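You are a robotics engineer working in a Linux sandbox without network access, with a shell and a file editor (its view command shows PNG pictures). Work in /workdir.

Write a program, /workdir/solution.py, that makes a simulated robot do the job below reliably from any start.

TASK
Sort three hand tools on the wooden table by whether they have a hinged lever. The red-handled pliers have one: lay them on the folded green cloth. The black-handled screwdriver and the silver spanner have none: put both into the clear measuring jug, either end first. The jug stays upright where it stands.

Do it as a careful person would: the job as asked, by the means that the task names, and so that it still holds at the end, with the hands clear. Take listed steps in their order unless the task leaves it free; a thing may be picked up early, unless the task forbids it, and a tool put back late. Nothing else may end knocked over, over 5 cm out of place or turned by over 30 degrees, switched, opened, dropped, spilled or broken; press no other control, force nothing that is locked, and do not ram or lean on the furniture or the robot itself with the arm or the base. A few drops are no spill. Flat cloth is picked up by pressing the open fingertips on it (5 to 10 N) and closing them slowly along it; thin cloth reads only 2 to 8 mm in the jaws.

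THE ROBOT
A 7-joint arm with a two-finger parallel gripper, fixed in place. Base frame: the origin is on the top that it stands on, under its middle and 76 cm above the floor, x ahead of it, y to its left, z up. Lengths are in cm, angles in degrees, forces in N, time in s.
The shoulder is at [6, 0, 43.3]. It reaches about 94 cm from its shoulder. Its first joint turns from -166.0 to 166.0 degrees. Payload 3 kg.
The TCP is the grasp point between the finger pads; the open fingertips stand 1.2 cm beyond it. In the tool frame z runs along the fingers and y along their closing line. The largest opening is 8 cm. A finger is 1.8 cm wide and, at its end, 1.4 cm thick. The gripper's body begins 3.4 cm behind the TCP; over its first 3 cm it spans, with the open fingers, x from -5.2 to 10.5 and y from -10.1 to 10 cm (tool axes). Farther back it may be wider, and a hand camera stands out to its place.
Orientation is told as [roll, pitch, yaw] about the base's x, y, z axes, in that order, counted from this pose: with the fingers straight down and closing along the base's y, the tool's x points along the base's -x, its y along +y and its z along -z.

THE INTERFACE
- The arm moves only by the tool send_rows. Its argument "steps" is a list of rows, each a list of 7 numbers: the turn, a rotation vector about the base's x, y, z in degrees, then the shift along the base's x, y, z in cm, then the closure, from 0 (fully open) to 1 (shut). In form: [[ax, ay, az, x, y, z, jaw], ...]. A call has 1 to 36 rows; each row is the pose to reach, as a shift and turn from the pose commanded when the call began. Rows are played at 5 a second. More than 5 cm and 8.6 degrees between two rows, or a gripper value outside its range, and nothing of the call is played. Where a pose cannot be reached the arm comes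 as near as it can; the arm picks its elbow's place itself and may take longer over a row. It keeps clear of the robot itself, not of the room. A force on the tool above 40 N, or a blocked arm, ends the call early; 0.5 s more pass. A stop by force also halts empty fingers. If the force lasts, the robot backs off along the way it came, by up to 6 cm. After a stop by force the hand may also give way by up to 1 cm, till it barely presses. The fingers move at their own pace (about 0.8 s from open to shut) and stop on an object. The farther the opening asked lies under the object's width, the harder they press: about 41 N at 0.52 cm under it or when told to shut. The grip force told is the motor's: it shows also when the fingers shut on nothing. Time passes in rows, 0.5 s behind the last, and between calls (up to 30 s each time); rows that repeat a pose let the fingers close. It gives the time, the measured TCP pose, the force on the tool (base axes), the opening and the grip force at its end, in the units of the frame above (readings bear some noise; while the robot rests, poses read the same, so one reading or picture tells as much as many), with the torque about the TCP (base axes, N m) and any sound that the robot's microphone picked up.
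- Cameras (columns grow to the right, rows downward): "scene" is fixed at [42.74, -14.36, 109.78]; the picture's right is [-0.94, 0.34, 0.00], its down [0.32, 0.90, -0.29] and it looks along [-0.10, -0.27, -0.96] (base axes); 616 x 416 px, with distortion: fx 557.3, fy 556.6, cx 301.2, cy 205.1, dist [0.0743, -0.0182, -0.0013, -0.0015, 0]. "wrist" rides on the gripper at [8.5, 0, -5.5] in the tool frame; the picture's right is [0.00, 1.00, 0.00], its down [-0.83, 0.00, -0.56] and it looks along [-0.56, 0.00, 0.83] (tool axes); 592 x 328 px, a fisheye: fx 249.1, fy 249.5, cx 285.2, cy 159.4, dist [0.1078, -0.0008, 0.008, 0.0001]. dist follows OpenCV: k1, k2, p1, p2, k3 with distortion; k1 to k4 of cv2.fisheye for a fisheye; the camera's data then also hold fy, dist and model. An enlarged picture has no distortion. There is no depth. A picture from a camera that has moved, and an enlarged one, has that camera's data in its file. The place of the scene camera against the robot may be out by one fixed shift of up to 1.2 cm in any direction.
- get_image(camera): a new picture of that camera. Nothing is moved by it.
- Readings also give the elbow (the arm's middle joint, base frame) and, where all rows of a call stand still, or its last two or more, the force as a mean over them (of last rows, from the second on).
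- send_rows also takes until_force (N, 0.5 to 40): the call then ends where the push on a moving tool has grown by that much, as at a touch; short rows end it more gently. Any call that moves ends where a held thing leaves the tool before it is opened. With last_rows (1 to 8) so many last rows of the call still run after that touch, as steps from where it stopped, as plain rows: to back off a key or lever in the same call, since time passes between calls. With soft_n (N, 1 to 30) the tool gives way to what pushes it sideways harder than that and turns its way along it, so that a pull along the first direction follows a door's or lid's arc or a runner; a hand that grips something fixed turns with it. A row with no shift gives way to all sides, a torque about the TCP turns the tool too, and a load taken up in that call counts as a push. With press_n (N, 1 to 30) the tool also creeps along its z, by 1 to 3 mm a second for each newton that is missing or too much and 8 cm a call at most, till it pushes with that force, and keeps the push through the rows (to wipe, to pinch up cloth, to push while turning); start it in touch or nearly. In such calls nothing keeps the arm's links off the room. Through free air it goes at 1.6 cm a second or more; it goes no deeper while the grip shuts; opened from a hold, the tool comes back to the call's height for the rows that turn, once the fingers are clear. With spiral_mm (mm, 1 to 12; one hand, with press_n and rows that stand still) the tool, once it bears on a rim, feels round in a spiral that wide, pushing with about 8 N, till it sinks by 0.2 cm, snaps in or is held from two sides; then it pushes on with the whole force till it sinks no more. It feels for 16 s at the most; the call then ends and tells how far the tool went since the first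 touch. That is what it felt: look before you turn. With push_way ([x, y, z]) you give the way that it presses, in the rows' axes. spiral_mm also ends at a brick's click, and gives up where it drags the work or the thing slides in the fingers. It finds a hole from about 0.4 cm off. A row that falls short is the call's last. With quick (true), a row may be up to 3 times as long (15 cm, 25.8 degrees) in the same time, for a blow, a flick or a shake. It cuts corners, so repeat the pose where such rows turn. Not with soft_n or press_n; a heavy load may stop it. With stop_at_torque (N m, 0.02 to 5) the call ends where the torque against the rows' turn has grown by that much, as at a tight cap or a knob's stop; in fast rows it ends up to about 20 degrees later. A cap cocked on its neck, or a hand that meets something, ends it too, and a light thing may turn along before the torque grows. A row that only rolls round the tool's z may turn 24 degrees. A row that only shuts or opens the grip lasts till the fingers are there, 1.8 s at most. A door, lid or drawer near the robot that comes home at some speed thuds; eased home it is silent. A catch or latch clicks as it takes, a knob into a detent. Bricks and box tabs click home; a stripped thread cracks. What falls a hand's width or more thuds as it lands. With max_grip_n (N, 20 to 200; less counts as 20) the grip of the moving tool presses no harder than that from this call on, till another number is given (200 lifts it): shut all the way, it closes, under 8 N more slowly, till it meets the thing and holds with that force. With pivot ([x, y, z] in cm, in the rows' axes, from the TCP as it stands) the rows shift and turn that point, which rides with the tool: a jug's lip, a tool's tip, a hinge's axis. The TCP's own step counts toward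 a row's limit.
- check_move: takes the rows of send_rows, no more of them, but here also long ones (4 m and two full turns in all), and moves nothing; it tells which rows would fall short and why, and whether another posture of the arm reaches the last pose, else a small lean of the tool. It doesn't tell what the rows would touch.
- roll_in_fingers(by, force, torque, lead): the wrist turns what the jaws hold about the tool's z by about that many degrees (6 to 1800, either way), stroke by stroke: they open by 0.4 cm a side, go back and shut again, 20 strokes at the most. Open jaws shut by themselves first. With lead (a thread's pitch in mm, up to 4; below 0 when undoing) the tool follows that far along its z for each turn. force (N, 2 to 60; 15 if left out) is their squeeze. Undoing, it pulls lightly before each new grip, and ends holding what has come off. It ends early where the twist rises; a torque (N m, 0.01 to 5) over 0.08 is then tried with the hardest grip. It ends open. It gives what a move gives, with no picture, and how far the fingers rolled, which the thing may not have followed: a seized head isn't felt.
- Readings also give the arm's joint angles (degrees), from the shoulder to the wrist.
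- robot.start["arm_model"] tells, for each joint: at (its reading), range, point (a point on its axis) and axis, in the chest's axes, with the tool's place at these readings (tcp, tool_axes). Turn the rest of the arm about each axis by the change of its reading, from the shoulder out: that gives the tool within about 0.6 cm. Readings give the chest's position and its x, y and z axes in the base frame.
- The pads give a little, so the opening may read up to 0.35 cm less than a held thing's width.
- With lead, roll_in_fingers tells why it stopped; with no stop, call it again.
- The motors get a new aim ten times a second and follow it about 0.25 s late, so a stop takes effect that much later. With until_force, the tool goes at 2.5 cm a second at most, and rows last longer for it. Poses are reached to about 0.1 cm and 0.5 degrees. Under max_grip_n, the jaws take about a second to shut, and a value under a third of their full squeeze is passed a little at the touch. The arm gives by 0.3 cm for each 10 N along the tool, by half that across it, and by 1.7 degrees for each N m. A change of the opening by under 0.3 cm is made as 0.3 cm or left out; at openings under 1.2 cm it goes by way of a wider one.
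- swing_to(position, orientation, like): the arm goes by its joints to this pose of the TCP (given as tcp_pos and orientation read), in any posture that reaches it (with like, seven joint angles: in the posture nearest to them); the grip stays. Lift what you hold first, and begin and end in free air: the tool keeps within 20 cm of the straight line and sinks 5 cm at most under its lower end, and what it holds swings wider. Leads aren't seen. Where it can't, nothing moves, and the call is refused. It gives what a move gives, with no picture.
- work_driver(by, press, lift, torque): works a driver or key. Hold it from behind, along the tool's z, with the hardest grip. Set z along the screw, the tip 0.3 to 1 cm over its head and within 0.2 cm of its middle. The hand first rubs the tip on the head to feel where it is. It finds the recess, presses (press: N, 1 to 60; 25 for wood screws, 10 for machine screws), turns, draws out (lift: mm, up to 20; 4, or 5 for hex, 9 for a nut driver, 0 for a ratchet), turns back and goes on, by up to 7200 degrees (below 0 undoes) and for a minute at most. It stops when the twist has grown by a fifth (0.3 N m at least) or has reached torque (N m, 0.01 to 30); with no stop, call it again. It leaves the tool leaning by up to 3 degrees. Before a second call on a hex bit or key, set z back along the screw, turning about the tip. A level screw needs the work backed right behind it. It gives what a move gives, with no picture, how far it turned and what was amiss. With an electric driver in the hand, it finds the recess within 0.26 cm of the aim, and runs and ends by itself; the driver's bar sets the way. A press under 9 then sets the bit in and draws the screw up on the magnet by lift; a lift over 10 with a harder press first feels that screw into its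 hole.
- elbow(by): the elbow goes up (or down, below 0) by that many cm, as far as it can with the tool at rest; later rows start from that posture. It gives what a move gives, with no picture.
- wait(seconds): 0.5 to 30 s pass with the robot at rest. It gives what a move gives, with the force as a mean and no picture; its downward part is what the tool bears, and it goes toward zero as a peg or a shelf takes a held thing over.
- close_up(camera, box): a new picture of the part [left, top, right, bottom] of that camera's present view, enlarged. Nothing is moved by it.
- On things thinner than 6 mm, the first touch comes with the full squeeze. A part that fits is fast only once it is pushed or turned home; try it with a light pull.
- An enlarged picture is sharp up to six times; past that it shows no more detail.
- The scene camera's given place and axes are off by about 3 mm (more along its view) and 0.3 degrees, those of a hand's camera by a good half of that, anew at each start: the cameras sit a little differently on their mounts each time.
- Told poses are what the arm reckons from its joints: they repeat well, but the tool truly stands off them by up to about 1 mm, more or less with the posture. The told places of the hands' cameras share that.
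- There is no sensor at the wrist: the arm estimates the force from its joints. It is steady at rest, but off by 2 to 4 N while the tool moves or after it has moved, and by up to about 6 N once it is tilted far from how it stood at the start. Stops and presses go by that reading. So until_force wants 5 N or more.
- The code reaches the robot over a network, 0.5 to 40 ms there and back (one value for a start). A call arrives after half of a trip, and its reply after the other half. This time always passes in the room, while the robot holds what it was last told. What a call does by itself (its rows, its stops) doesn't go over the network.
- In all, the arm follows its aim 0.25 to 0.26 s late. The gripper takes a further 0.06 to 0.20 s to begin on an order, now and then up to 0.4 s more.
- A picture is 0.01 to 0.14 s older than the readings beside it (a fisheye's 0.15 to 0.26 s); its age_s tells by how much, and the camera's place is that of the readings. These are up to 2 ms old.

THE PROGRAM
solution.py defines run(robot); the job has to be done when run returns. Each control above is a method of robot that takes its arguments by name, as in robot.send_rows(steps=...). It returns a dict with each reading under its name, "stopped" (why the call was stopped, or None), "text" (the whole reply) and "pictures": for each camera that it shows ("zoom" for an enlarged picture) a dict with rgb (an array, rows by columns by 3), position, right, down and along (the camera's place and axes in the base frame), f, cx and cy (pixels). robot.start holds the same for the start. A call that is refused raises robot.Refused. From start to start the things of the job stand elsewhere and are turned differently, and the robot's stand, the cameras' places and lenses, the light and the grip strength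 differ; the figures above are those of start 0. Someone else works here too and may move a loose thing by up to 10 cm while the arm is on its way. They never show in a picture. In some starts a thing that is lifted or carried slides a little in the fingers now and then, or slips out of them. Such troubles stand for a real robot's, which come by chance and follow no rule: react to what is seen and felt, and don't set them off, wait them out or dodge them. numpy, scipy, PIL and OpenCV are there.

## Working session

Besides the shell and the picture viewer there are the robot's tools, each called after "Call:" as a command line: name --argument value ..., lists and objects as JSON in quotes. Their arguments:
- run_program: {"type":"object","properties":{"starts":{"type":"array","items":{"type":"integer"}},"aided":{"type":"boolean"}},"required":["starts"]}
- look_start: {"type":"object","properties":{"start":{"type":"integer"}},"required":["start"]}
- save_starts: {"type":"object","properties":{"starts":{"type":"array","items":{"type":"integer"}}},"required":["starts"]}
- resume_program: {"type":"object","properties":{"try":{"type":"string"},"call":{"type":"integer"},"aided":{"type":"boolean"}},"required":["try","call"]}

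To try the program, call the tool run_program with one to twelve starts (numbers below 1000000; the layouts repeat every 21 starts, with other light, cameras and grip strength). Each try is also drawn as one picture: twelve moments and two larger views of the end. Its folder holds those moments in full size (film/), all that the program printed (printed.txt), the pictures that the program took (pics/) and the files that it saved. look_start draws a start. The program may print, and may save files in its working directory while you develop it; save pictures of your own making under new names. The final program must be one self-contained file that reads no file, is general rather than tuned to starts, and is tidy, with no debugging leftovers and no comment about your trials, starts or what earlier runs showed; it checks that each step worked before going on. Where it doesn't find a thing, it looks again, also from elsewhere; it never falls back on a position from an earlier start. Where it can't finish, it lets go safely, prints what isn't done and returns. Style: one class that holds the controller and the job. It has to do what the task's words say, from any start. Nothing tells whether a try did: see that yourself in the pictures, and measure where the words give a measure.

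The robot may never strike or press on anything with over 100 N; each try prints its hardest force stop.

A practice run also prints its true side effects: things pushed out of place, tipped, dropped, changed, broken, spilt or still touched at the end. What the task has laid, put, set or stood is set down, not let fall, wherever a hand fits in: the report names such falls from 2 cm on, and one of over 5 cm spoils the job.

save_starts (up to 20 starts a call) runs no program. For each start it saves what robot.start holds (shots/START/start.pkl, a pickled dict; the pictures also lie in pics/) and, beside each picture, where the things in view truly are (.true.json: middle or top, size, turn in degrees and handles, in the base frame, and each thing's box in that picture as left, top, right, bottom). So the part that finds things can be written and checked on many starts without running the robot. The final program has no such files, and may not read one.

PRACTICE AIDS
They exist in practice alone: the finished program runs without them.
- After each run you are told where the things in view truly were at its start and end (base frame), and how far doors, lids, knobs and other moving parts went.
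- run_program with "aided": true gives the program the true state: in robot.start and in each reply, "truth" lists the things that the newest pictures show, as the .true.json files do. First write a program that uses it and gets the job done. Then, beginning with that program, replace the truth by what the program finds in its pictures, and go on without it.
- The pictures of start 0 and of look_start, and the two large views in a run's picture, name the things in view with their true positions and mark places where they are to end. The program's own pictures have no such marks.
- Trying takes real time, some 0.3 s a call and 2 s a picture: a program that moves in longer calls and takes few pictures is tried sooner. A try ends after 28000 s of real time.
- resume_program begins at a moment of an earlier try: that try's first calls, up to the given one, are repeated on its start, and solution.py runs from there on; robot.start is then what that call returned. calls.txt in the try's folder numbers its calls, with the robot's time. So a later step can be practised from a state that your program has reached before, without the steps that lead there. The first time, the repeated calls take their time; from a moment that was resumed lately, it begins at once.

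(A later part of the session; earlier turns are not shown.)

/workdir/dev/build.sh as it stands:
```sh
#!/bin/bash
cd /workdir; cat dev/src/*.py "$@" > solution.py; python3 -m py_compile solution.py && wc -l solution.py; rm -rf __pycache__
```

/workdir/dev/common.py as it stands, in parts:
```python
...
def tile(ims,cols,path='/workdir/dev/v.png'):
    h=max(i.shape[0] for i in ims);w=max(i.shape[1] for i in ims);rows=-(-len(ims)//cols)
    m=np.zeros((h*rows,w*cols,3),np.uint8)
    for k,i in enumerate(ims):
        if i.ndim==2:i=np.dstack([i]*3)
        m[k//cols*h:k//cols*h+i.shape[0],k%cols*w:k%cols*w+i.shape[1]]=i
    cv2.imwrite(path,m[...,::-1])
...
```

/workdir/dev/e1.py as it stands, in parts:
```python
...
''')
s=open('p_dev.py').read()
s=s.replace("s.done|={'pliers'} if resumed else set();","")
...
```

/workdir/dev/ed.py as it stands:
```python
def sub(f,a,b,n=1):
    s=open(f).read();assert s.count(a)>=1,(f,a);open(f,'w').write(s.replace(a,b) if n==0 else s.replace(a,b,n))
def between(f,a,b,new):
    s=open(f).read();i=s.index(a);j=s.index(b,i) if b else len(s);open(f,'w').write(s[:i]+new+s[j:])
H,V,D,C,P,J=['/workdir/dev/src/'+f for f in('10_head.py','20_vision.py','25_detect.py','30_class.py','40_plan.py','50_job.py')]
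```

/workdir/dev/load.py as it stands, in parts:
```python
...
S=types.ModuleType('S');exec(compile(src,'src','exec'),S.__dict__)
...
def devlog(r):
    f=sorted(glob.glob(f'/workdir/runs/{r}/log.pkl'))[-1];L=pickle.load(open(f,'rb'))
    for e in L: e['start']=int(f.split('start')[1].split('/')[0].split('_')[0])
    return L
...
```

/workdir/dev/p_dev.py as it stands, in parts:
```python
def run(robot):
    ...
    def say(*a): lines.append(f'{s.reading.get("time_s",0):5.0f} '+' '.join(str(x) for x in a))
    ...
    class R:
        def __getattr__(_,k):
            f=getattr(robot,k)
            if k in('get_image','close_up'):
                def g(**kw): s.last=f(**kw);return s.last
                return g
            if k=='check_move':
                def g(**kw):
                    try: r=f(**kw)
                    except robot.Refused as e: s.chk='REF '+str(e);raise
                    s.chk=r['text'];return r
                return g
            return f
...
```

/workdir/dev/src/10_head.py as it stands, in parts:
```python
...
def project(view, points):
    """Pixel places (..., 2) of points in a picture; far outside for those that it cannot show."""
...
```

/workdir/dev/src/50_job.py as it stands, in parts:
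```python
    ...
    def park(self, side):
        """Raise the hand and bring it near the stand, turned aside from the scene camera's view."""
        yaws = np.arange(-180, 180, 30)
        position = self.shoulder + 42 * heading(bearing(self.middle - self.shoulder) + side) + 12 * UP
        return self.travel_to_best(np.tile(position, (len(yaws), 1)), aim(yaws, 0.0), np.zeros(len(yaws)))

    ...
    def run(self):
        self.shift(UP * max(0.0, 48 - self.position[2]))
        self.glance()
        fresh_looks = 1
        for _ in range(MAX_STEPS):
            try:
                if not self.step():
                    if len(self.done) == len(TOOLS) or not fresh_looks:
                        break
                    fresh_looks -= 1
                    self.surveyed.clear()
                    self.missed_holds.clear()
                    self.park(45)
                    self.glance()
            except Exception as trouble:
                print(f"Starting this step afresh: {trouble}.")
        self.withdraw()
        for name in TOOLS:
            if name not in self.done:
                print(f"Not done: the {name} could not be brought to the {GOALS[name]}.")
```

```bash
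cd /workdir && for t in 216 241 283 304 334 348 387 414; do awk -v t=$t '$2>t-6.5 && $2<t+5 {printf "%s:%s:%s ",$1,$2,substr($4,1,4)} END{print ""}' runs/038_start112/calls.txt; done; grep "  open" runs/038_start112/dev.txt | cut -c1-80
```

```text
167:210.8:send 168:213.5:send 169:215.8:send 170:217.9:send 171:218.1:chec 
183:241.3:send 184:241.3:get_ 185:243.6:send 
210:277.8:send 211:280.5:send 212:282.8:send 213:284.9:send 214:285.1:chec 215:287.2:send 216:287.3:chec 
223:298.4:send 224:298.4:get_ 225:303.5:send 226:303.5:get_ 227:305.8:send 228:308.3:send 229:308.4:get_ 230:308.6:chec 
246:329.4:send 247:332.1:send 248:334.4:send 249:336.5:send 250:336.8:chec 
253:342.7:send 254:342.7:chec 255:344.8:send 256:348.2:send 257:349.1:send 258:351.3:send 
283:381.7:send 284:384.4:send 285:386.8:send 286:388.9:send 287:389.2:chec 
298:414.2:send 299:414.3:get_ 300:416.6:send 
  133   open 0.0  gap 1.84 [47.2 37.8  1.5] tilt 37 q [ 40.  54.  -5. 106.  66. 
  137   open 0.0  gap 0.0 [47.2 37.8  6.5] tilt 37 q [ 41.  46.  -6. 111.  63.  
  216   open 0.0  gap 1.84 [47.1 37.4  1.5] tilt 37 q [ 39.  53.  -4. 107.  66. 
  244   open 4.7  gap 4.64 [68.4 63.7 16.6] tilt 53 q [ 63.  85. -39.  44. -12. 
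  283   open 0.0  gap 4.81 [41.3 53.7  1.5] tilt 18 q [ 66.  60.  -8.  92. -21. 
  306   open 7.5  gap 7.5 [26.6 34.9  3.6] tilt 18 q [ 68.  38.  -6. 135.  16.  
  334   open 0.0  gap 3.08 [16.1 72.9  1.5] tilt 18 q [ 74.  73.   7.  66.  17. 
  351   open 5.7  gap 5.66 [26.6 56.9  1.5] tilt 18 q [  57.   55.   12.  105.  
  387   open 0.0  gap 3.1 [24.6 58.3  1.6] tilt 37 q [ 90.  62. -11.  90. -33.  
  417   open 5.7  gap 5.66 [70.3 62.1 17.2] tilt 59 q [ 67.  90. -53.  46.   3. 
```

```bash
cd /workdir/dev && python3 - <<'E'
from ed import *
sub(J,'self.park(45)','self.park(-45)')
sub('p_dev.py','''            if k=='check_move':''','''            if k in('send_rows','wait','elbow','swing_to'):
                def g(**kw):
                    r=f(**kw)
                    if r['stopped']: say('  STOP',k,r['stopped'][:150],r['tcp_pos'],r['ft_force'],[x.name for x in traceback.extract_stack()[-6:-1] if x.name!='g'])
                    return r
                return g
            if k=='check_move':''')
E
cd ..; dev/build.sh dev/p_dev.py
```

```text
1805 solution.py
```

Call:
run_program --starts '[112,229]' --aided true

```text
start 112: the program ran to its end; ended at 455 s after 324 calls; force stops 0; side effects: none; picture: runs/039_start112/film.png
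truly, at the start (base frame, cm): pliers middle [42.4, 53.6, 0.8], turned 140.0 degrees; folded cleaning cloth middle [25.5, 33.6, 1.0], turned -125.0 degrees; cross-head screwdriver middle [20.2, 71.3, 1.4], turned -19.0 degrees; measuring jug middle [68.8, 62.4, 7.3], turned -104.0 degrees; spanner middle [42.3, 43.7, 0.4], turned 130.0 degrees
truly, at the end (base frame, cm): pliers middle [26.5, 33.7, 2.8], turned 53.0 degrees; folded cleaning cloth middle [25.5, 33.6, 1.0], turned -125.0 degrees; cross-head screwdriver middle [69.3, 63.4, 8.5], turned 174.0 degrees; measuring jug middle [68.8, 62.5, 7.3], turned -104.0 degrees; spanner middle [70.2, 61.3, 8.6], turned 105.0 degrees; ball bearing middle [44.6, 73.7, 0.8], turned 45.0 degrees; ball bearing middle [39.7, 68.5, 0.8], turned 45.0 degrees; yellow parts tray middle [41.0, 72.1, 1.1], turned 45.0 degrees; pan-head screw middle [51.6, 79.2, 0.9], turned 53.0 degrees; ball bearing middle [39.9, 73.8, 0.8], turned 45.0 degrees
truly, parts that move: track link turns from 0 (shut) to 50 (open) degrees: -0 at the start, -0 to -0 on the way, -0 at the end; track link turns from 0 (shut) to 50 (open) degrees: -0 at the start, -0 to -0 on the way, -0 at the end; track link turns from 0 (shut) to 50 (open) degrees: 0 at the start, 0 to 0 on the way, 0 at the end; track link turns from 0 (shut) to 50 (open) degrees: -0 at the start, -0 to -0 on the way, -0 at the end; track link turns from 0 (shut) to 50 (open) degrees: 0 at the start, 0 to 0 on the way, 0 at the end; track link turns from 0 (shut) to 50 (open) degrees: 0 at the start, 0 to 0 on the way, 0 at the end; track link turns from 0 (shut) to 50 (open) degrees: 0 at the start, 0 to 0 on the way, 0 at the end; filter basket lid turns from 0 (shut) to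 120 (open) degrees: 10.8 at the start, 10.8 to 10.8 on the way, 10.8 at the end
152 Starting this step afresh: the spanner slipped out of the fingers.
  455 end ['pliers', 'screwdriver', 'spanner'] real 372

start 229: the program ran to its end; ended at 428 s after 320 calls; force stops 0; side effects: none; picture: runs/039_start229/film.png
truly, at the start (base frame, cm): pliers middle [45.6, 38.3, 0.8], turned -90.0 degrees; folded cleaning cloth middle [28.6, 24.4, 1.0], turned 75.0 degrees; cross-head screwdriver middle [28.6, 52.8, 1.4], turned -34.0 degrees; measuring jug middle [61.9, 64.7, 7.3], turned 96.0 degrees; spanner middle [51.1, 53.9, 0.4], turned -28.0 degrees; pump seal screw middle [-17.5, 46.6, 10.6], turned to 0.0 degrees (shut 0.0, open 720.0); track link middle [1.8, 39.0, 1.4], turned to 0.0 degrees (shut 0.0, open 50.0); track link middle [1.8, 40.9, 1.4], turned to 0.0 degrees (shut 0.0, open 50.0); track link middle [4.8, 41.7, 1.4], turned to 0.0 degrees (shut 0.0, open 50.0); track link middle [7.2, 33.3, 1.4], turned to -0.0 degrees (shut 0.0, open 50.0); track link middle [-1.1, 37.9, 1.4], turned to 0.0 degrees (shut 0.0, open 50.0); track link middle [-1.1, 36.1, 1.4], turned to 0.0 degrees (shut 0.0, open 50.0); track link middle [9.9, 36.4, 1.4], turned to -0.0 degrees (shut 0.0, open 50.0); track link middle [4.2, 30.5, 1.4], turned to -0.0 degrees (shut 0.0, open 50.0); track link middle [4.6, 44.1, 1.4], turned to 0.0 degrees (shut 0.0, open 50.0); track link middle [8.4, 42.6, 1.4], turned to 0.0 degrees (shut 0.0, open 50.0)
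truly, at the end (base frame, cm): pliers middle [28.4, 25.3, 2.8], turned -149.0 degrees; folded cleaning cloth middle [28.6, 24.4, 1.0], turned 75.0 degrees; cross-head screwdriver middle [62.3, 59.5, 9.6], turned 102.0 degrees; measuring jug middle [61.9, 64.7, 7.3], turned 96.0 degrees; spanner middle [64.9, 63.7, 8.6], turned -163.0 degrees; track link middle [9.9, 36.4, 1.4], turned to -0.0 degrees (shut 0.0, open 50.0); track link middle [10.6, 40.0, 1.4], turned to -0.0 degrees (shut 0.0, open 50.0); track link middle [7.2, 33.3, 1.4], turned to -0.0 degrees (shut 0.0, open 50.0)
truly, parts that move: pump seal screw turns from 0 (shut) to 720 (open) degrees: 0 at the start, 0 to 0 on the way, 0 at the end; track link turns from 0 (shut) to 50 (open) degrees: 0 at the start, 0 to 0 on the way, 0 at the end; track link turns from 0 (shut) to 50 (open) degrees: 0 at the start, 0 to 0 on the way, 0 at the end; track link turns from 0 (shut) to 50 (open) degrees: 0 at the start, 0 to 0 on the way, 0 at the end; track link turns from 0 (shut) to 50 (open) degrees: -0 at the start, -0 to -0 on the way, -0 at the end; track link turns from 0 (shut) to 50 (open) degrees: 0 at the start, 0 to 0 on the way, 0 at the end; track link turns from 0 (shut) to 50 (open) degrees: 0 at the start, 0 to 0 on the way, 0 at the end; track link turns from 0 (shut) to 50 (open) degrees: -0 at the start, -0 to -0 on the way, -0 at the end
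114 Starting this step afresh: the fingers did not get the pliers.
363 Starting this step afresh: the pliers slipped out of the fingers.
  428 end ['pliers', 'screwdriver', 'spanner'] real 429
```

```bash
cd /workdir && grep -h "STOP\|open 0.0\|PRINT\|release\|TRUTH" runs/039_start112/dev.txt | cut -c1-260 | head -12; echo; grep -h "STOP\|open 0.0\|PRINT\|release\|TRUTH" runs/039_start229/dev.txt | sed 's/ q \[.*//' | cut -c1-200
```

```text
  149   open 0.0  gap 1.84 [47.2 37.8  1.5] tilt 37 q [ 33.  53.   3. 106.  58.  41.  32.]
  149   STOP send_rows stopped in row 6: the held thing left the tool; the commanded pose is now the measured one [47.14, 37.83, 6.1] [2.2, -1.4, 0.6] ['<genexpr>', 'advance', 'shift', 'follow', 'follow']
  152   open 0.0  gap 0.0 [47.1 37.8  6.1] tilt 37 q [ 33.  46.   3. 111.  57.  43.  35.]
  152   release spanner [ 42.2  43.6 130.4] z 6.1
  152 PRINT Starting this step afresh: the spanner slipped out of the fingers.
  230   open 0.0  gap 1.84 [47.2 37.5  1.5] tilt 37 q [ 31.  53.   5. 107.  57.  40.  33.]
  254   release spanner [69.7 64.1 -7.7] z 16.6
  296   open 0.0  gap 4.81 [41.3 53.7  1.5] tilt 18 q [ 65.  60.  -6.  92. -22.  34. -60.]
  312   STOP send_rows stopped in row 14: the force on the tool changed by as much as was asked; the commanded pose now lies on the row's line, as far along as the tool got [26.96, 35.49, 3.82] [1.5, 0.3, 0.8] ['deliver', 'lower', 'follow', 'follow']
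  318   release pliers [26.  34.2 52.9] z 4.0
  349   open 0.0  gap 3.08 [16.  72.9  1.5] tilt 18 q [ 72.  73.  12.  67.  11.  40. -94.]
  363   release screwdriver [ 30.  55. -30.] z 1.5

  109   open 0.0  gap 0.0 [46.3 37.6  1.6] tilt 35
  114 PRINT Starting this step afresh: the fingers did not get the pliers.
  114   TRUTH moved pliers [45.6, 38.3, 0.8] -90.0 -> [39.5, 45.6, 0.8] -114.0
  156   open 0.0  gap 1.2 [47.6 55.6  1.3] tilt 0
  163   release spanner [ 46.6  61.5 -28.5] z 1.3
  168   TRUTH moved spanner [51.1, 53.9, 0.4] -28.0 -> [46.5, 61.6, 0.4] -27.0
  220   open 0.0  gap 1.85 [39.8 65.   1.5] tilt 37
  236   STOP send_rows stopped in row 22: the force on the tool changed by as much as was asked; the commanded pose now lies on the row's line, as far along as the tool got [62.63, 62.0, 17.12] [0.3, 
  246   release spanner [ 62.4  62.7 -72.8] z 17.3
  287   open 0.0  gap 3.08 [22.2 57.   1.6] tilt 37
  313   release screwdriver [62.  61.8 93.8] z 17.4
  353   open 0.0  gap 4.75 [40.3 43.5  1.5] tilt 18
  359   STOP send_rows stopped in row 5: the held thing left the tool; the commanded pose is now the measured one [35.09, 38.78, 11.31] [0.1, 0.9, 0.1] ['reach', 'glide', 'glide', 'follow', 'follow']
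  363   open 0.0  gap 0.0 [35.1 38.8 11.4] tilt 7
  363   release pliers [  35.8   39.3 -144.2] z 11.4
  363 PRINT Starting this step afresh: the pliers slipped out of the fingers.
  395   open 0.0  gap 4.78 [37.2 43.4  1.5] tilt 18
  412   release pliers [  28.7   24.6 -149. ] z 3.6
```

```bash
cd /workdir/dev && grep "leaning\|lower\|in_place\|TRUTH\|inhand screw" ../runs/039_start229/dev.txt | tail -14 | cut -c1-140; cat > t_v4.py <<'E'
from load import *
L=devlog('039_start229');ids=[i for i,e in enumerate(L) if 'in_place' in e['stack'] and e['camera']=='wrist' and 320<e['t']<345]+[max(i for i,e in enumerate(L) if e['camera']=='scene')];ims=[]
for i in ids:
    e=L[i];p=S.project(e['view'],np.array([62,62,10.])).astype(int)
    ims.append(cv2.resize(np.pad(e['view']['rgb'],((99,99),(99,99),(0,0)))[p[1]+34:p[1]+164,p[0]+34:p[0]+164],None,fx=2.2,fy=2.2,interpolation=cv2.INTER_CUBIC))
tile(ims,4)
E
python3 t_v4.py
```

```text
  236   STOP send_rows stopped in row 22: the force on the tool changed by as much as was asked; the commanded pose now lies on the row's li
  244   FOLLOW short stopped in row 22: the force on the tool changed by as much  [62.6 62.  17.1] goal [62.5 62.  16.7] F [0.3, -1.9, 1.8] 
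  246 lower -> 0.64
  268   leaning spanner #36 0.29 top [67.4 64.4 16. ] true [64.9, 63.7, 8.6]
  268 in_place spanner -> True
  301   inhand screwdriver #40 [ 0.1 -0.  -0.6] gap 3.08
  305   inhand screwdriver #41 [ 0.2 -0.  -0.6] gap 3.08
  313 lower -> 0.14
  313   inhand screwdriver #42 [ 0.2 -0.  -0.6] gap 3.08
  335   leaning spanner #44 0.33 top [67.4 64.5 15.8] true [64.9, 63.7, 8.6]
  335   leaning screwdriver #44 0.74 top [62.6 58.1 17.8] true [62.3, 59.5, 9.6]
  335 in_place screwdriver -> True
  412 lower -> 0.05
  426 in_place pliers -> True
```

View /workdir/dev/v.png

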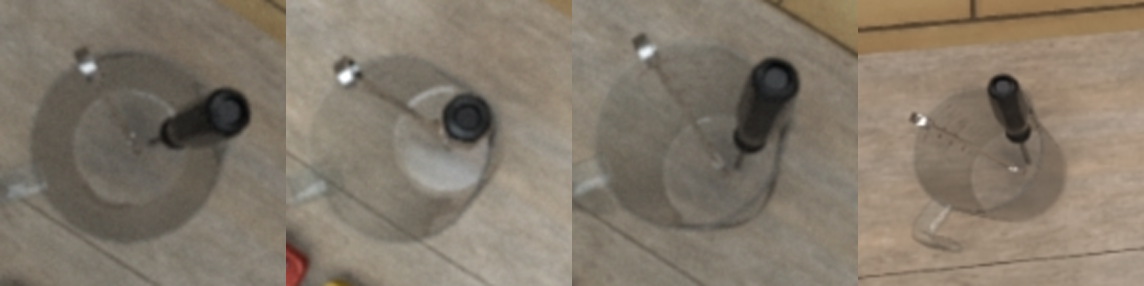

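```bash
cd /workdir && dev/build.sh dev/p_final.py && cp solution.py dev/solution_final_b.py && awk 'length>120' solution.py; grep -n "open(\|truth\|pickle" solution.py; python3 -m pyflakes solution.py 2>&1 | head -3; tail -5 solution.py
```

```text
1693 solution.py
python3.13: No module named pyflakes
                print(f"Not done: the {name} could not be brought to the {GOALS[name]}.")


def run(robot):
    ToolSorter(robot).run()
```

Call:
run_program --starts '[1008,1009,1010,1011,1012,1013,1014,1015,1016,1017,1018]' --aided false

```text
start 1008: the program ran to its end; ended at 316 s after 231 calls; force stops 0; side effects: none; picture: runs/040_start1008/film.png
truly, at the start (base frame, cm): pliers middle [30.2, -43.0, 0.8], turned -11.0 degrees; folded cleaning cloth middle [19.1, -17.8, 1.0], turned 118.0 degrees; cross-head screwdriver middle [42.9, -30.7, 1.4], turned 68.0 degrees; measuring jug middle [51.9, -56.3, 7.3], turned 136.0 degrees; spanner middle [59.8, -33.5, 0.4], turned 10.0 degrees; right hood latch middle [61.1, 23.8, 34.6], turned to 0.0 degrees (shut 90.0, open 0.0); filter basket lid middle [73.3, 4.8, 16.5], turned to 10.8 degrees (shut 0.0, open 120.0); track link middle [44.3, -2.0, 1.4], turned to 0.0 degrees (shut 0.0, open 50.0); front right wheel middle [59.1, 11.9, 7.5], turned to -0.0 degrees (shut 0.0, open 360.0); track link middle [39.1, -4.8, 1.4], turned to 0.0 degrees (shut 0.0, open 50.0); track link middle [46.5, 0.5, 1.4], turned to 0.0 degrees (shut 0.0, open 50.0); bagged ball bearing middle [46.4, -8.8, 0.5], turned -25.0 degrees; bagged ball bearing middle [48.7, -7.7, 0.5], turned -45.0 degrees; bagged ball bearing middle [48.2, -10.6, 0.5], turned -6.0 degrees; track link middle [40.6, -1.0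, 1.4], turned to 0.0 degrees (shut 0.0, open 50.0); zip bag of bearings middle [50.3, -7.6, 0.4]
truly, at the end (base frame, cm): pliers middle [19.4, -20.3, 2.8], turned 0.0 degrees; folded cleaning cloth middle [19.1, -17.8, 1.0], turned 118.0 degrees; cross-head screwdriver middle [53.2, -57.3, 8.5], turned -166.0 degrees; measuring jug middle [51.9, -56.3, 7.3], turned 136.0 degrees; spanner middle [52.9, -59.7, 8.4], turned 63.0 degrees; ball bearing middle [68.5, -39.6, 0.8], turned -45.0 degrees; yellow parts tray middle [72.1, -41.0, 1.1], turned -45.0 degrees; ball bearing middle [73.7, -44.5, 0.8], turned -45.0 degrees; ball bearing middle [73.8, -39.9, 0.8], turned -45.0 degrees
truly, parts that move: right hood latch turns from 90 (shut) to 0 (open) degrees: 0 at the start, 0 to 0 on the way, 0 at the end; filter basket lid turns from 0 (shut) to 120 (open) degrees: 10.8 at the start, 10.8 to 10.8 on the way, 10.8 at the end; track link turns from 0 (shut) to 50 (open) degrees: 0 at the start, 0 to 0 on the way, 0 at the end; front right wheel turns from 0 (shut) to 360 (open) degrees: -0 at the start, -0 to -0 on the way, -0 at the end; track link turns from 0 (shut) to 50 (open) degrees: 0 at the start, 0 to 0 on the way, 0 at the end; track link turns from 0 (shut) to 50 (open) degrees: 0 at the start, 0 to 0 on the way, 0 at the end; track link turns from 0 (shut) to 50 (open) degrees: 0 at the start, 0 to 0 on the way, 0 at the end; track link turns from 0 (shut) to 50 (open) degrees: -0 at the start, -0 to -0 on the way, -0 at the end
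Starting this step afresh: the fingers did not get the pliers.

start 1009: the program ran to its end; ended at 370 s after 271 calls; force stops 0; side effects: none; picture: runs/040_start1009/film.png
truly, at the start (base frame, cm): pliers middle [47.2, 3.8, 0.8], turned 89.0 degrees; folded cleaning cloth middle [26.2, 5.2, 1.0], turned 23.0 degrees; cross-head screwdriver middle [52.1, 29.1, 1.4], turned -74.0 degrees; measuring jug middle [78.4, 3.1, 7.3], turned -117.0 degrees; spanner middle [58.8, -4.6, 0.4], turned 143.0 degrees
truly, at the end (base frame, cm): pliers middle [27.4, 5.1, 2.8], turned 54.0 degrees; folded cleaning cloth middle [26.2, 5.2, 1.0], turned 23.0 degrees; cross-head screwdriver middle [81.1, 4.6, 8.6], turned -105.0 degrees; measuring jug middle [78.5, 3.1, 7.3], turned -116.0 degrees; spanner middle [80.3, 6.5, 8.1], turned -105.0 degrees; ball bearing middle [76.5, 20.4, 0.8], turned 0.0 degrees; yellow parts tray middle [80.0, 22.0, 1.1], turned 0.0 degrees; ball bearing middle [80.4, 24.0, 0.8], turned 0.0 degrees; ball bearing middle [83.6, 20.6, 0.8], turned 0.0 degrees
truly, parts that move: track link turns from 0 (shut) to 50 (open) degrees: -0 at the start, -0 to -0 on the way, -0 at the end; track link turns from 0 (shut) to 50 (open) degrees: -0 at the start, -0 to -0 on the way, -0 at the end; track link turns from 0 (shut) to 50 (open) degrees: -0 at the start, -0 to -0 on the way, -0 at the end; track link turns from 0 (shut) to 50 (open) degrees: -0 at the start, -0 to -0 on the way, -0 at the end; track link turns from 0 (shut) to 50 (open) degrees: 0 at the start, 0 to 0 on the way, 0 at the end; track link turns from 0 (shut) to 50 (open) degrees: 0 at the start, 0 to 0 on the way, 0 at the end; track link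 turns from 0 (shut) to 50 (open) degrees: -0 at the start, -0 to -0 on the way, -0 at the end; track link turns from 0 (shut) to 50 (open) degrees: 0 at the start, 0 to 0 on the way, 0 at the end

start 1010: the program ran to its end; ended at 421 s after 304 calls; force stops 0; side effects: none; picture: runs/040_start1010/film.png
truly, at the start (base frame, cm): pliers middle [55.5, 19.9, 0.8], turned -69.0 degrees; folded cleaning cloth middle [31.4, -0.7, 1.0], turned -122.0 degrees; cross-head screwdriver middle [66.7, 51.7, 1.4], turned 84.0 degrees; measuring jug middle [79.8, 2.8, 7.3], turned 175.0 degrees; spanner middle [56.2, -4.1, 0.4], turned -8.0 degrees; right hood latch middle [26.4, 60.0, 34.6], turned to 0.0 degrees (shut 90.0, open 0.0); cleaner hood middle [15.5, 64.0, 23.8], turned to 80.0 degrees (shut 0.0, open 100.0); pump grille middle [15.4, 53.8, 15.6], turned 0.0 degrees; pump impeller middle [15.4, 53.8, 13.8], turned to 0.0 degrees (shut 0.0, open 360.0); pump seal screw middle [15.5, 45.3, 10.6], turned to 0.0 degrees (shut 0.0, open 720.0); filter basket lid middle [48.4, 55.2, 16.5], turned to 10.8 degrees (shut 0.0, open 120.0); front right wheel middle [33.4, 50.2, 7.5], turned to -0.0 degrees (shut 0.0, open 360.0); rear right wheel middle [33.4, 62.8, 7.5], turned to -0.0 degrees (shut 0.0, open 360.0); front right guide roller middle [33.3, 45.8, 2.8], turned to -0.0 degrees (shut 0.0, open 360.0); filter basket catch middle [57.2, 55.9, 16.1], turned to 0.0 degrees (shut 90.0, open 0.0); pool cleaner middle [15.4, 56.2, 8.5], turned 0.0 degrees
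truly, at the end (base frame, cm): pliers middle [31.7, 0.1, 2.8], turned -165.0 degrees; folded cleaning cloth middle [31.5, -0.7, 1.0], turned -122.0 degrees; cross-head screwdriver middle [80.8, 2.6, 8.5], turned -51.0 degrees; measuring jug middle [79.9, 2.8, 7.3], turned 176.0 degrees; spanner middle [82.5, 5.6, 8.6], turned -112.0 degrees; ball bearing middle [76.5, 20.4, 0.8], turned 0.0 degrees; yellow parts tray middle [80.0, 22.0, 1.1], turned 0.0 degrees; ball bearing middle [83.6, 20.6, 0.8], turned 0.0 degrees; ball bearing middle [80.4, 24.0, 0.8], turned 0.0 degrees; pan-head screw middle [92.5, 19.5, 0.9], turned 8.0 degrees
truly, parts that move: right hood latch turns from 90 (shut) to 0 (open) degrees: 0 at the start, 0 to 0 on the way, 0 at the end; cleaner hood turns from 0 (shut) to 100 (open) degrees: 80 at the start, 80 to 80 on the way, 80 at the end; pump impeller turns from 0 (shut) to 360 (open) degrees: 0 at the start, 0 to 0 on the way, 0 at the end; pump seal screw turns from 0 (shut) to 720 (open) degrees: 0 at the start, 0 to 0 on the way, 0 at the end; filter basket lid turns from 0 (shut) to 120 (open) degrees: 10.8 at the start, 10.6 to 10.8 on the way, 10.6 at the end; front right wheel turns from 0 (shut) to 360 (open) degrees: -0 at the start, -0 to -0 on the way, -0 at the end; rear right wheel turns from 0 (shut) to 360 (open) degrees: -0 at the start, -0 to -0 on the way, -0 at the end; front right guide roller turns from 0 (shut) to 360 (open) degrees: -0 at the start, -0 to -0 on the way, -0 at the end
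Starting this step afresh: the spanner slipped out of the fingers.
Starting this step afresh: the spanner slipped out of the fingers.

start 1011: the program ran to its end; ended at 444 s after 325 calls; force stops 0; side effects: none; picture: runs/040_start1011/film.png
truly, at the start (base frame, cm): pliers middle [44.5, -44.8, 0.8], turned -139.0 degrees; folded cleaning cloth middle [32.4, -33.6, 1.0], turned -32.0 degrees; cross-head screwdriver middle [69.1, -27.1, 1.4], turned 56.0 degrees; measuring jug middle [57.6, -61.8, 7.3], turned -99.0 degrees; spanner middle [54.8, -45.4, 0.4], turned -132.0 degrees; track link middle [36.4, -9.8, 1.4], turned to -0.0 degrees (shut 0.0, open 50.0); track link middle [40.0, -10.6, 1.4], turned to -0.0 degrees (shut 0.0, open 50.0)
truly, at the end (base frame, cm): pliers middle [33.2, -33.4, 2.8], turned 150.0 degrees; folded cleaning cloth middle [32.4, -33.6, 1.0], turned -32.0 degrees; cross-head screwdriver middle [58.1, -61.1, 8.5], turned 173.0 degrees; measuring jug middle [57.6, -61.8, 7.3], turned -99.0 degrees; spanner middle [60.7, -60.0, 8.6], turned -175.0 degrees; ball bearing middle [72.1, -43.2, 0.8], turned -45.0 degrees; yellow parts tray middle [75.7, -44.5, 1.1], turned -45.0 degrees; ball bearing middle [77.2, -48.1, 0.8], turned -45.0 degrees; ball bearing middle [77.4, -43.4, 0.8], turned -45.0 degrees
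truly, parts that move: track link turns from 0 (shut) to 50 (open) degrees: -0 at the start, -0 to -0 on the way, -0 at the end; track link turns from 0 (shut) to 50 (open) degrees: -0 at the start, -0 to -0 on the way, -0 at the end; filter basket catch turns from 90 (shut) to 0 (open) degrees: 0 at the start, 0 to 0 on the way, 0 at the end; filter basket lid turns from 0 (shut) to 120 (open) degrees: 10.8 at the start, 10.8 to 10.8 on the way, 10.8 at the end; front right wheel turns from 0 (shut) to 360 (open) degrees: -0 at the start, -0 to -0 on the way, -0 at the end; front right guide roller turns from 0 (shut) to 360 (open) degrees: -0 at the start, -0 to -0 on the way, -0 at the end; track link turns from 0 (shut) to 50 (open) degrees: 0 at the start, 0 to 0 on the way, 0 at the end; track link turns from 0 (shut) to 50 (open) degrees: 0 at the start, 0 to 0 on the way, 0 at the end
Starting this step afresh: the fingers did not get the spanner.

start 1012: the program ran to its end; ended at 290 s after 195 calls; force stops 0; side effects: none; picture: runs/040_start1012/film.png
truly, at the start (base frame, cm): pliers middle [39.0, -29.5, 0.8], turned 31.0 degrees; folded cleaning cloth middle [23.5, -20.5, 1.0], turned 55.0 degrees; cross-head screwdriver middle [81.9, -13.5, 1.4], turned 35.0 degrees; measuring jug middle [71.5, -64.0, 7.3], turned -66.0 degrees; spanner middle [43.4, -54.2, 0.4], turned -160.0 degrees; right hood latch middle [64.6, 20.3, 34.6], turned to 0.0 degrees (shut 90.0, open 0.0); pump seal screw middle [46.6, 17.5, 10.6], turned to 0.0 degrees (shut 0.0, open 720.0); pump grille middle [52.5, 23.6, 15.6], turned -45.0 degrees; track link middle [40.9, -1.8, 1.4], turned to 0.0 degrees (shut 0.0, open 50.0); pump impeller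 middle [52.5, 23.6, 13.8], turned to 0.0 degrees (shut 0.0, open 360.0); track link middle [39.0, -1.7, 1.4], turned to 0.0 degrees (shut 0.0, open 50.0); track link middle [41.7, -4.8, 1.4], turned to 0.0 degrees (shut 0.0, open 50.0); track link middle [44.1, -4.6, 1.4], turned to 0.0 degrees (shut 0.0, open 50.0); track link middle [37.9, 1.2, 1.4], turned to 0.0 degrees (shut 0.0, open 50.0); track link middle [46.0, 3.7, 1.4], turned to -0.0 degrees (shut 0.0, open 50.0); track link middle [36.1, 1.1, 1.4], turned to 0.0 degrees (shut 0.0, open 50.0)
truly, at the end (base frame, cm): pliers middle [22.2, -21.2, 2.8], turned -78.0 degrees; folded cleaning cloth middle [23.5, -20.5, 1.0], turned 55.0 degrees; cross-head screwdriver middle [70.7, -63.1, 8.5], turned 127.0 degrees; measuring jug middle [71.5, -63.9, 7.3], turned -66.0 degrees; spanner middle [70.1, -65.3, 8.6], turned 76.0 degrees; ball bearing middle [72.1, -43.2, 0.8], turned -45.0 degrees; yellow parts tray middle [75.7, -44.5, 1.1], turned -45.0 degrees; ball bearing middle [77.2, -48.1, 0.8], turned -45.0 degrees; ball bearing middle [77.4, -43.4, 0.8], turned -45.0 degrees; pan-head screw middle [82.8, -55.1, 0.9], turned -37.0 degrees; pan-head screw middle [86.1, -52.0, 0.9], turned -55.0 degrees; spare wheel middle [84.9, -37.4, 0.9], turned -45.0 degrees; red parts tray middle [86.6, -55.5, 1.1], turned -45.0 degrees
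truly, parts that move: right hood latch turns from 90 (shut) to 0 (open) degrees: 0 at the start, 0 to 0 on the way, 0 at the end; pump seal screw turns from 0 (shut) to 720 (open) degrees: 0 at the start, 0 to 0 on the way, 0 at the end; track link turns from 0 (shut) to 50 (open) degrees: 0 at the start, 0 to 0 on the way, 0 at the end; pump impeller turns from 0 (shut) to 360 (open) degrees: 0 at the start, 0 to 0 on the way, 0 at the end; track link turns from 0 (shut) to 50 (open) degrees: 0 at the start, 0 to 0 on the way, 0 at the end; track link turns from 0 (shut) to 50 (open) degrees: 0 at the start, 0 to 0 on the way, 0 at the end; track link turns from 0 (shut) to 50 (open) degrees: 0 at the start, 0 to 0 on the way, 0 at the end; track link turns from 0 (shut) to 50 (open) degrees: 0 at the start, 0 to 0 on the way, 0 at the end

start 1013: the program ran to its end; ended at 385 s after 279 calls; force stops 0; side effects: none; picture: runs/040_start1013/film.png
truly, at the start (base frame, cm): pliers middle [49.3, -5.4, 0.8], turned 89.0 degrees; folded cleaning cloth middle [35.0, 3.3, 1.0], turned 174.0 degrees; cross-head screwdriver middle [60.2, 28.5, 1.4], turned -68.0 degrees; measuring jug middle [93.5, 6.8, 7.3], turned 23.0 degrees; spanner middle [79.5, -10.2, 0.4], turned 175.0 degrees
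truly, at the end (base frame, cm): pliers middle [34.9, 4.2, 2.8], turned -145.0 degrees; folded cleaning cloth middle [35.1, 3.3, 1.0], turned 174.0 degrees; cross-head screwdriver middle [90.6, 6.5, 8.6], turned 65.0 degrees; measuring jug middle [93.5, 6.8, 7.3], turned 24.0 degrees; spanner middle [94.6, 6.4, 8.4], turned -154.0 degrees; ball bearing middle [76.5, 20.4, 0.8], turned 0.0 degrees; ball bearing middle [83.6, 20.6, 0.8], turned 0.0 degrees; yellow parts tray middle [80.0, 22.0, 1.1], turned 0.0 degrees; ball bearing middle [80.4, 24.0, 0.8], turned 0.0 degrees; pan-head screw middle [92.5, 19.5, 0.9], turned 8.0 degrees; pan-head screw middle [92.7, 24.1, 0.9], turned -10.0 degrees; red parts tray middle [95.5, 22.0, 1.1], turned 0.0 degrees; spare wheel middle [81.5, 33.5, 0.9], turned 0.0 degrees; pan-head screw middle [98.5, 20.1, 0.9], turned -14.0 degrees
truly, parts that move: track link turns from 0 (shut) to 50 (open) degrees: -0 at the start, -0 to -0 on the way, -0 at the end; track link turns from 0 (shut) to 50 (open) degrees: -0 at the start, -0 to -0 on the way, -0 at the end; track link turns from 0 (shut) to 50 (open) degrees: -0 at the start, -0 to -0 on the way, -0 at the end; track link turns from 0 (shut) to 50 (open) degrees: 0 at the start, 0 to 0 on the way, 0 at the end; track link turns from 0 (shut) to 50 (open) degrees: -0 at the start, -0 to -0 on the way, -0 at the end; track link turns from 0 (shut) to 50 (open) degrees: 0 at the start, 0 to 0 on the way, 0 at the end; track link turns from 0 (shut) to 50 (open) degrees: 0 at the start, 0 to 0 on the way, 0 at the end; track link turns from 0 (shut) to 50 (open) degrees: 0 at the start, 0 to 0 on the way, 0 at the end

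start 1014: the program ran to its end; ended at 366 s after 263 calls; force stops 0; side effects: none; picture: runs/040_start1014/film.png
truly, at the start (base frame, cm): pliers middle [41.7, 35.5, 0.8], turned -74.0 degrees; folded cleaning cloth middle [20.4, 17.0, 1.0], turned 31.0 degrees; cross-head screwdriver middle [39.2, 55.5, 1.4], turned -129.0 degrees; measuring jug middle [58.3, 66.0, 7.3], turned -40.0 degrees; spanner middle [50.4, 46.1, 0.4], turned 149.0 degrees; track link middle [10.6, 40.0, 1.4], turned to -0.0 degrees (shut 0.0, open 50.0); track link middle [9.9, 36.4, 1.4], turned to -0.0 degrees (shut 0.0, open 50.0); track link middle [7.2, 33.3, 1.4], turned to -0.0 degrees (shut 0.0, open 50.0); track link middle [8.4, 42.6, 1.4], turned to 0.0 degrees (shut 0.0, open 50.0); bagged ball bearing middle [14.1, 51.7, 0.5], turned 84.0 degrees; bagged ball bearing middle [12.4, 49.9, 0.5], turned 65.0 degrees; track link middle [4.2, 30.5, 1.4], turned to -0.0 degrees (shut 0.0, open 50.0); track link middle [4.8, 41.7, 1.4], turned to 0.0 degrees (shut 0.0, open 50.0)
truly, at the end (base frame, cm): pliers middle [21.9, 16.4, 2.8], turned -156.0 degrees; folded cleaning cloth middle [20.5, 17.0, 1.0], turned 31.0 degrees; cross-head screwdriver middle [57.2, 67.2, 8.5], turned -107.0 degrees; measuring jug middle [58.3, 66.1, 7.3], turned -40.0 degrees; spanner middle [58.7, 64.6, 8.6], turned 116.0 degrees; ball bearing middle [43.2, 72.0, 0.8], turned 45.0 degrees; yellow parts tray middle [44.6, 75.7, 1.1], turned 45.0 degrees; ball bearing middle [43.4, 77.3, 0.8], turned 45.0 degrees; ball bearing middle [48.1, 77.2, 0.8], turned 45.0 degrees; spare wheel middle [37.5, 84.8, 0.9], turned 45.0 degrees
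truly, parts that move: track link turns from 0 (shut) to 50 (open) degrees: -0 at the start, -0 to -0 on the way, -0 at the end; track link turns from 0 (shut) to 50 (open) degrees: -0 at the start, -0 to -0 on the way, -0 at the end; track link turns from 0 (shut) to 50 (open) degrees: -0 at the start, -0 to -0 on the way, -0 at the end; track link turns from 0 (shut) to 50 (open) degrees: 0 at the start, 0 to 0 on the way, 0 at the end; track link turns from 0 (shut) to 50 (open) degrees: -0 at the start, -0 to -0 on the way, -0 at the end; track link turns from 0 (shut) to 50 (open) degrees: 0 at the start, 0 to 0 on the way, 0 at the end; track link turns from 0 (shut) to 50 (open) degrees: -0 at the start, -0 to -0 on the way, -0 at the end; track link turns from 0 (shut) to 50 (open) degrees: 0 at the start, 0 to 0 on the way, 0 at the end
Starting this step afresh: the spanner slipped out of the fingers.

start 1015: the program ran to its end; ended at 410 s after 289 calls; force stops 0; side effects: none; picture: runs/040_start1015/film.png
truly, at the start (base frame, cm): pliers middle [42.4, 53.6, 0.8], turned 140.0 degrees; folded cleaning cloth middle [25.5, 33.6, 1.0], turned -125.0 degrees; cross-head screwdriver middle [20.2, 71.3, 1.4], turned -19.0 degrees; measuring jug middle [68.8, 62.4, 7.3], turned -104.0 degrees; spanner middle [42.3, 43.7, 0.4], turned 130.0 degrees
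truly, at the end (base frame, cm): pliers middle [27.0, 33.6, 2.8], turned 61.0 degrees; folded cleaning cloth middle [25.5, 33.6, 1.0], turned -125.0 degrees; cross-head screwdriver middle [69.3, 63.1, 8.5], turned 167.0 degrees; measuring jug middle [68.8, 62.4, 7.3], turned -104.0 degrees; spanner middle [70.3, 61.2, 8.6], turned 106.0 degrees; ball bearing middle [39.7, 68.5, 0.8], turned 45.0 degrees; ball bearing middle [44.6, 73.7, 0.8], turned 45.0 degrees; yellow parts tray middle [41.0, 72.1, 1.1], turned 45.0 degrees; pan-head screw middle [51.6, 79.2, 0.9], turned 53.0 degrees; ball bearing middle [39.9, 73.8, 0.8], turned 45.0 degrees
truly, parts that move: track link turns from 0 (shut) to 50 (open) degrees: -0 at the start, -0 to -0 on the way, -0 at the end; track link turns from 0 (shut) to 50 (open) degrees: -0 at the start, -0 to -0 on the way, -0 at the end; track link turns from 0 (shut) to 50 (open) degrees: 0 at the start, 0 to 0 on the way, 0 at the end; track link turns from 0 (shut) to 50 (open) degrees: -0 at the start, -0 to -0 on the way, -0 at the end; track link turns from 0 (shut) to 50 (open) degrees: 0 at the start, 0 to 0 on the way, 0 at the end; track link turns from 0 (shut) to 50 (open) degrees: 0 at the start, 0 to 0 on the way, 0 at the end; track link turns from 0 (shut) to 50 (open) degrees: 0 at the start, 0 to 0 on the way, 0 at the end; filter basket lid turns from 0 (shut) to 120 (open) degrees: 10.8 at the start, 10.8 to 10.8 on the way, 10.8 at the end
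Starting this step afresh: the spanner slipped out of the fingers.
Starting this step afresh: the pliers slipped out of the fingers.

start 1016: the program ran to its end; ended at 445 s after 325 calls; force stops 0; side effects: none; picture: runs/040_start1016/film.png
truly, at the start (base frame, cm): pliers middle [47.4, 4.9, 0.8], turned 60.0 degrees; folded cleaning cloth middle [25.7, 3.2, 1.0], turned 24.0 degrees; cross-head screwdriver middle [71.5, 26.9, 1.4], turned -88.0 degrees; measuring jug middle [91.1, -0.5, 7.3], turned 131.0 degrees; spanner middle [68.8, 1.0, 0.4], turned -104.0 degrees; right hood latch middle [36.4, 60.0, 34.6], turned to 0.0 degrees (shut 90.0, open 0.0); pump grille middle [25.4, 53.8, 15.6], turned 0.0 degrees; pump seal screw middle [25.5, 45.3, 10.6], turned to 0.0 degrees (shut 0.0, open 720.0); pump impeller middle [25.4, 53.8, 13.8], turned to 0.0 degrees (shut 0.0, open 360.0); cleaner hood middle [25.5, 64.0, 23.8], turned to 80.0 degrees (shut 0.0, open 100.0); track link middle [30.6, 34.8, 1.4], turned to -0.0 degrees (shut 0.0, open 50.0); track link middle [26.4, 34.5, 1.4], turned to -0.0 degrees (shut 0.0, open 50.0); front right wheel middle [43.4, 50.2, 7.5], turned to -0.0 degrees (shut 0.0, open 360.0); track link middle [34.9, 35.2, 1.4], turned to -0.0 degrees (shut 0.0, open 50.0); track link middle [22.2, 34.5, 1.4], turned to -0.0 degrees (shut 0.0, open 50.0); track link middle [31.0, 27.6, 1.4], turned to 0.0 degrees (shut 0.0, open 50.0)
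truly, at the end (base frame, cm): pliers middle [27.0, 2.8, 2.8], turned 54.0 degrees; folded cleaning cloth middle [25.7, 3.2, 1.0], turned 24.0 degrees; cross-head screwdriver middle [92.2, -5.0, 9.7], turned 98.0 degrees; measuring jug middle [91.2, -0.5, 7.3], turned 131.0 degrees; spanner middle [94.8, -1.5, 8.5], turned -156.0 degrees; ball bearing middle [86.5, 20.4, 0.8], turned 0.0 degrees; yellow parts tray middle [90.0, 22.0, 1.1], turned 0.0 degrees; ball bearing middle [93.6, 20.6, 0.8], turned 0.0 degrees; ball bearing middle [90.4, 24.0, 0.8], turned 0.0 degrees
truly, parts that move: right hood latch turns from 90 (shut) to 0 (open) degrees: 0 at the start, 0 to 0 on the way, 0 at the end; pump seal screw turns from 0 (shut) to 720 (open) degrees: 0 at the start, 0 to 0 on the way, 0 at the end; pump impeller turns from 0 (shut) to 360 (open) degrees: 0 at the start, 0 to 0 on the way, 0 at the end; cleaner hood turns from 0 (shut) to 100 (open) degrees: 80 at the start, 80 to 80 on the way, 80 at the end; track link turns from 0 (shut) to 50 (open) degrees: -0 at the start, -0 to -0 on the way, -0 at the end; track link turns from 0 (shut) to 50 (open) degrees: -0 at the start, -0 to -0 on the way, -0 at the end; front right wheel turns from 0 (shut) to 360 (open) degrees: -0 at the start, -0 to -0 on the way, -0 at the end; track link turns from 0 (shut) to 50 (open) degrees: -0 at the start, -0 to -0 on the way, -0 at the end
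Starting this step afresh: the pliers slipped out of the fingers.
Starting this step afresh: the pliers slipped out of the fingers.
Starting this step afresh: the pliers slipped out of the fingers.

start 1017: the program ran to its end; ended at 312 s after 200 calls; force stops 0; side effects: none; picture: runs/040_start1017/film.png
truly, at the start (base frame, cm): pliers middle [69.0, 9.0, 0.8], turned -163.0 degrees; folded cleaning cloth middle [29.2, -4.5, 1.0], turned -103.0 degrees; cross-head screwdriver middle [53.5, 15.1, 1.4], turned 90.0 degrees; measuring jug middle [99.1, 2.6, 7.3], turned 0.0 degrees; spanner middle [80.8, -7.9, 0.4], turned -1.0 degrees
truly, at the end (base frame, cm): pliers middle [29.1, -4.2, 2.8], turned -55.0 degrees; folded cleaning cloth middle [29.2, -4.5, 1.0], turned -103.0 degrees; cross-head screwdriver middle [95.8, 3.6, 8.6], turned 43.0 degrees; measuring jug middle [99.0, 2.6, 7.3], turned 2.0 degrees; spanner middle [99.4, 1.2, 8.4], turned 175.0 degrees; ball bearing middle [81.5, 20.4, 0.8], turned 0.0 degrees; ball bearing middle [88.6, 20.6, 0.8], turned 0.0 degrees; yellow parts tray middle [85.0, 22.0, 1.1], turned 0.0 degrees; ball bearing middle [85.4, 24.0, 0.8], turned 0.0 degrees; pan-head screw middle [97.5, 19.5, 0.9], turned 8.0 degrees; pan-head screw middle [97.7, 24.1, 0.9], turned -10.0 degrees
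truly, parts that move: track link turns from 0 (shut) to 50 (open) degrees: -0 at the start, -0 to -0 on the way, -0 at the end; track link turns from 0 (shut) to 50 (open) degrees: -0 at the start, -0 to -0 on the way, -0 at the end; track link turns from 0 (shut) to 50 (open) degrees: -0 at the start, -0 to -0 on the way, -0 at the end; track link turns from 0 (shut) to 50 (open) degrees: -0 at the start, -0 to -0 on the way, -0 at the end; track link turns from 0 (shut) to 50 (open) degrees: 0 at the start, 0 to 0 on the way, 0 at the end; filter basket lid turns from 0 (shut) to 120 (open) degrees: 10.8 at the start, 10.8 to 10.8 on the way, 10.8 at the end; track link turns from 0 (shut) to 50 (open) degrees: 0 at the start, 0 to 0 on the way, 0 at the end; filter basket catch turns from 90 (shut) to 0 (open) degrees: 0 at the start, 0 to 0 on the way, 0 at the end

start 1018: the program ran to its end; ended at 621 s after 456 calls; force stops 0; side effects: none; picture: runs/040_start1018/film.png
truly, at the start (base frame, cm): pliers middle [38.1, 50.8, 0.8], turned -75.0 degrees; folded cleaning cloth middle [22.3, 20.4, 1.0], turned 141.0 degrees; cross-head screwdriver middle [27.8, 74.1, 1.4], turned 4.0 degrees; measuring jug middle [70.2, 66.6, 7.3], turned 54.0 degrees; spanner middle [47.0, 61.3, 0.4], turned -68.0 degrees; right hood latch middle [-16.7, 68.1, 34.6], turned to 0.0 degrees (shut 90.0, open 0.0); pump grille middle [-20.1, 56.0, 15.6], turned 45.0 degrees; cleaner hood middle [-27.2, 63.2, 23.8], turned to 80.0 degrees (shut 0.0, open 100.0); pump seal screw middle [-14.0, 50.1, 10.6], turned to 0.0 degrees (shut 0.0, open 720.0); pump impeller middle [-20.1, 56.0, 13.8], turned to 0.0 degrees (shut 0.0, open 360.0); hood safety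 button middle [-17.0, 68.4, 15.1], slid to -0.0 (shut 0.0, open 0.3); front right wheel middle [-4.8, 66.2, 7.5], turned to -0.0 degrees (shut 0.0, open 360.0); filter basket lid middle [2.3, 80.4, 16.5], turned to 10.8 degrees (shut 0.0, open 120.0); track link middle [-0.2, 49.5, 1.4], turned to -0.0 degrees (shut 0.0, open 50.0); track link middle [-2.9, 46.3, 1.4], turned to -0.0 degrees (shut 0.0, open 50.0); track link middle [2.8, 52.4, 1.4], turned to -0.0 degrees (shut 0.0, open 50.0)
truly, at the end (base frame, cm): pliers middle [26.0, 18.0, 2.8], turned -127.0 degrees; folded cleaning cloth middle [22.3, 20.4, 1.0], turned 141.0 degrees; cross-head screwdriver middle [69.7, 65.2, 8.5], turned -149.0 degrees; measuring jug middle [70.2, 66.6, 7.3], turned 54.0 degrees; spanner middle [71.9, 64.4, 8.6], turned -179.0 degrees; ball bearing middle [46.7, 75.6, 0.8], turned 45.0 degrees; yellow parts tray middle [48.1, 79.2, 1.1], turned 45.0 degrees; ball bearing middle [51.6, 80.8, 0.8], turned 45.0 degrees
truly, parts that move: right hood latch turns from 90 (shut) to 0 (open) degrees: 0 at the start, 0 to 0 on the way, 0 at the end; cleaner hood turns from 0 (shut) to 100 (open) degrees: 80 at the start, 80 to 80 on the way, 80 at the end; pump seal screw turns from 0 (shut) to 720 (open) degrees: 0 at the start, 0 to 0 on the way, 0 at the end; pump impeller turns from 0 (shut) to 360 (open) degrees: 0 at the start, 0 to 0 on the way, 0 at the end; hood safety button slides from 0 (shut) to 3 (open) mm: -0 at the start, -0 to -0 on the way, -0 at the end; front right wheel turns from 0 (shut) to 360 (open) degrees: -0 at the start, -0 to -0 on the way, -0 at the end; filter basket lid turns from 0 (shut) to 120 (open) degrees: 10.8 at the start, 10.8 to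 10.8 on the way, 10.8 at the end; track link turns from 0 (shut) to 50 (open) degrees: -0 at the start, -0 to -0 on the way, -0 at the end
Starting this step afresh: the pliers slipped out of the fingers.
Starting this step afresh: the pliers slipped out of the fingers.
Starting this step afresh: the pliers slipped out of the fingers.
Starting this step afresh: the pliers slipped out of the fingers.
Starting this step afresh: the pliers slipped out of the fingers.
Starting this step afresh: the spanner slipped out of the fingers.
```

```bash
cd /workdir/dev && python3 - <<'E'
from common import *
ims=[]
for r in('040_start1018','040_start1016'):
    ims.append(cv2.imread(f'/workdir/runs/{r}/film.png')[600:,:,::-1])
tile(ims,1)
E
```

```text
(no output)
```

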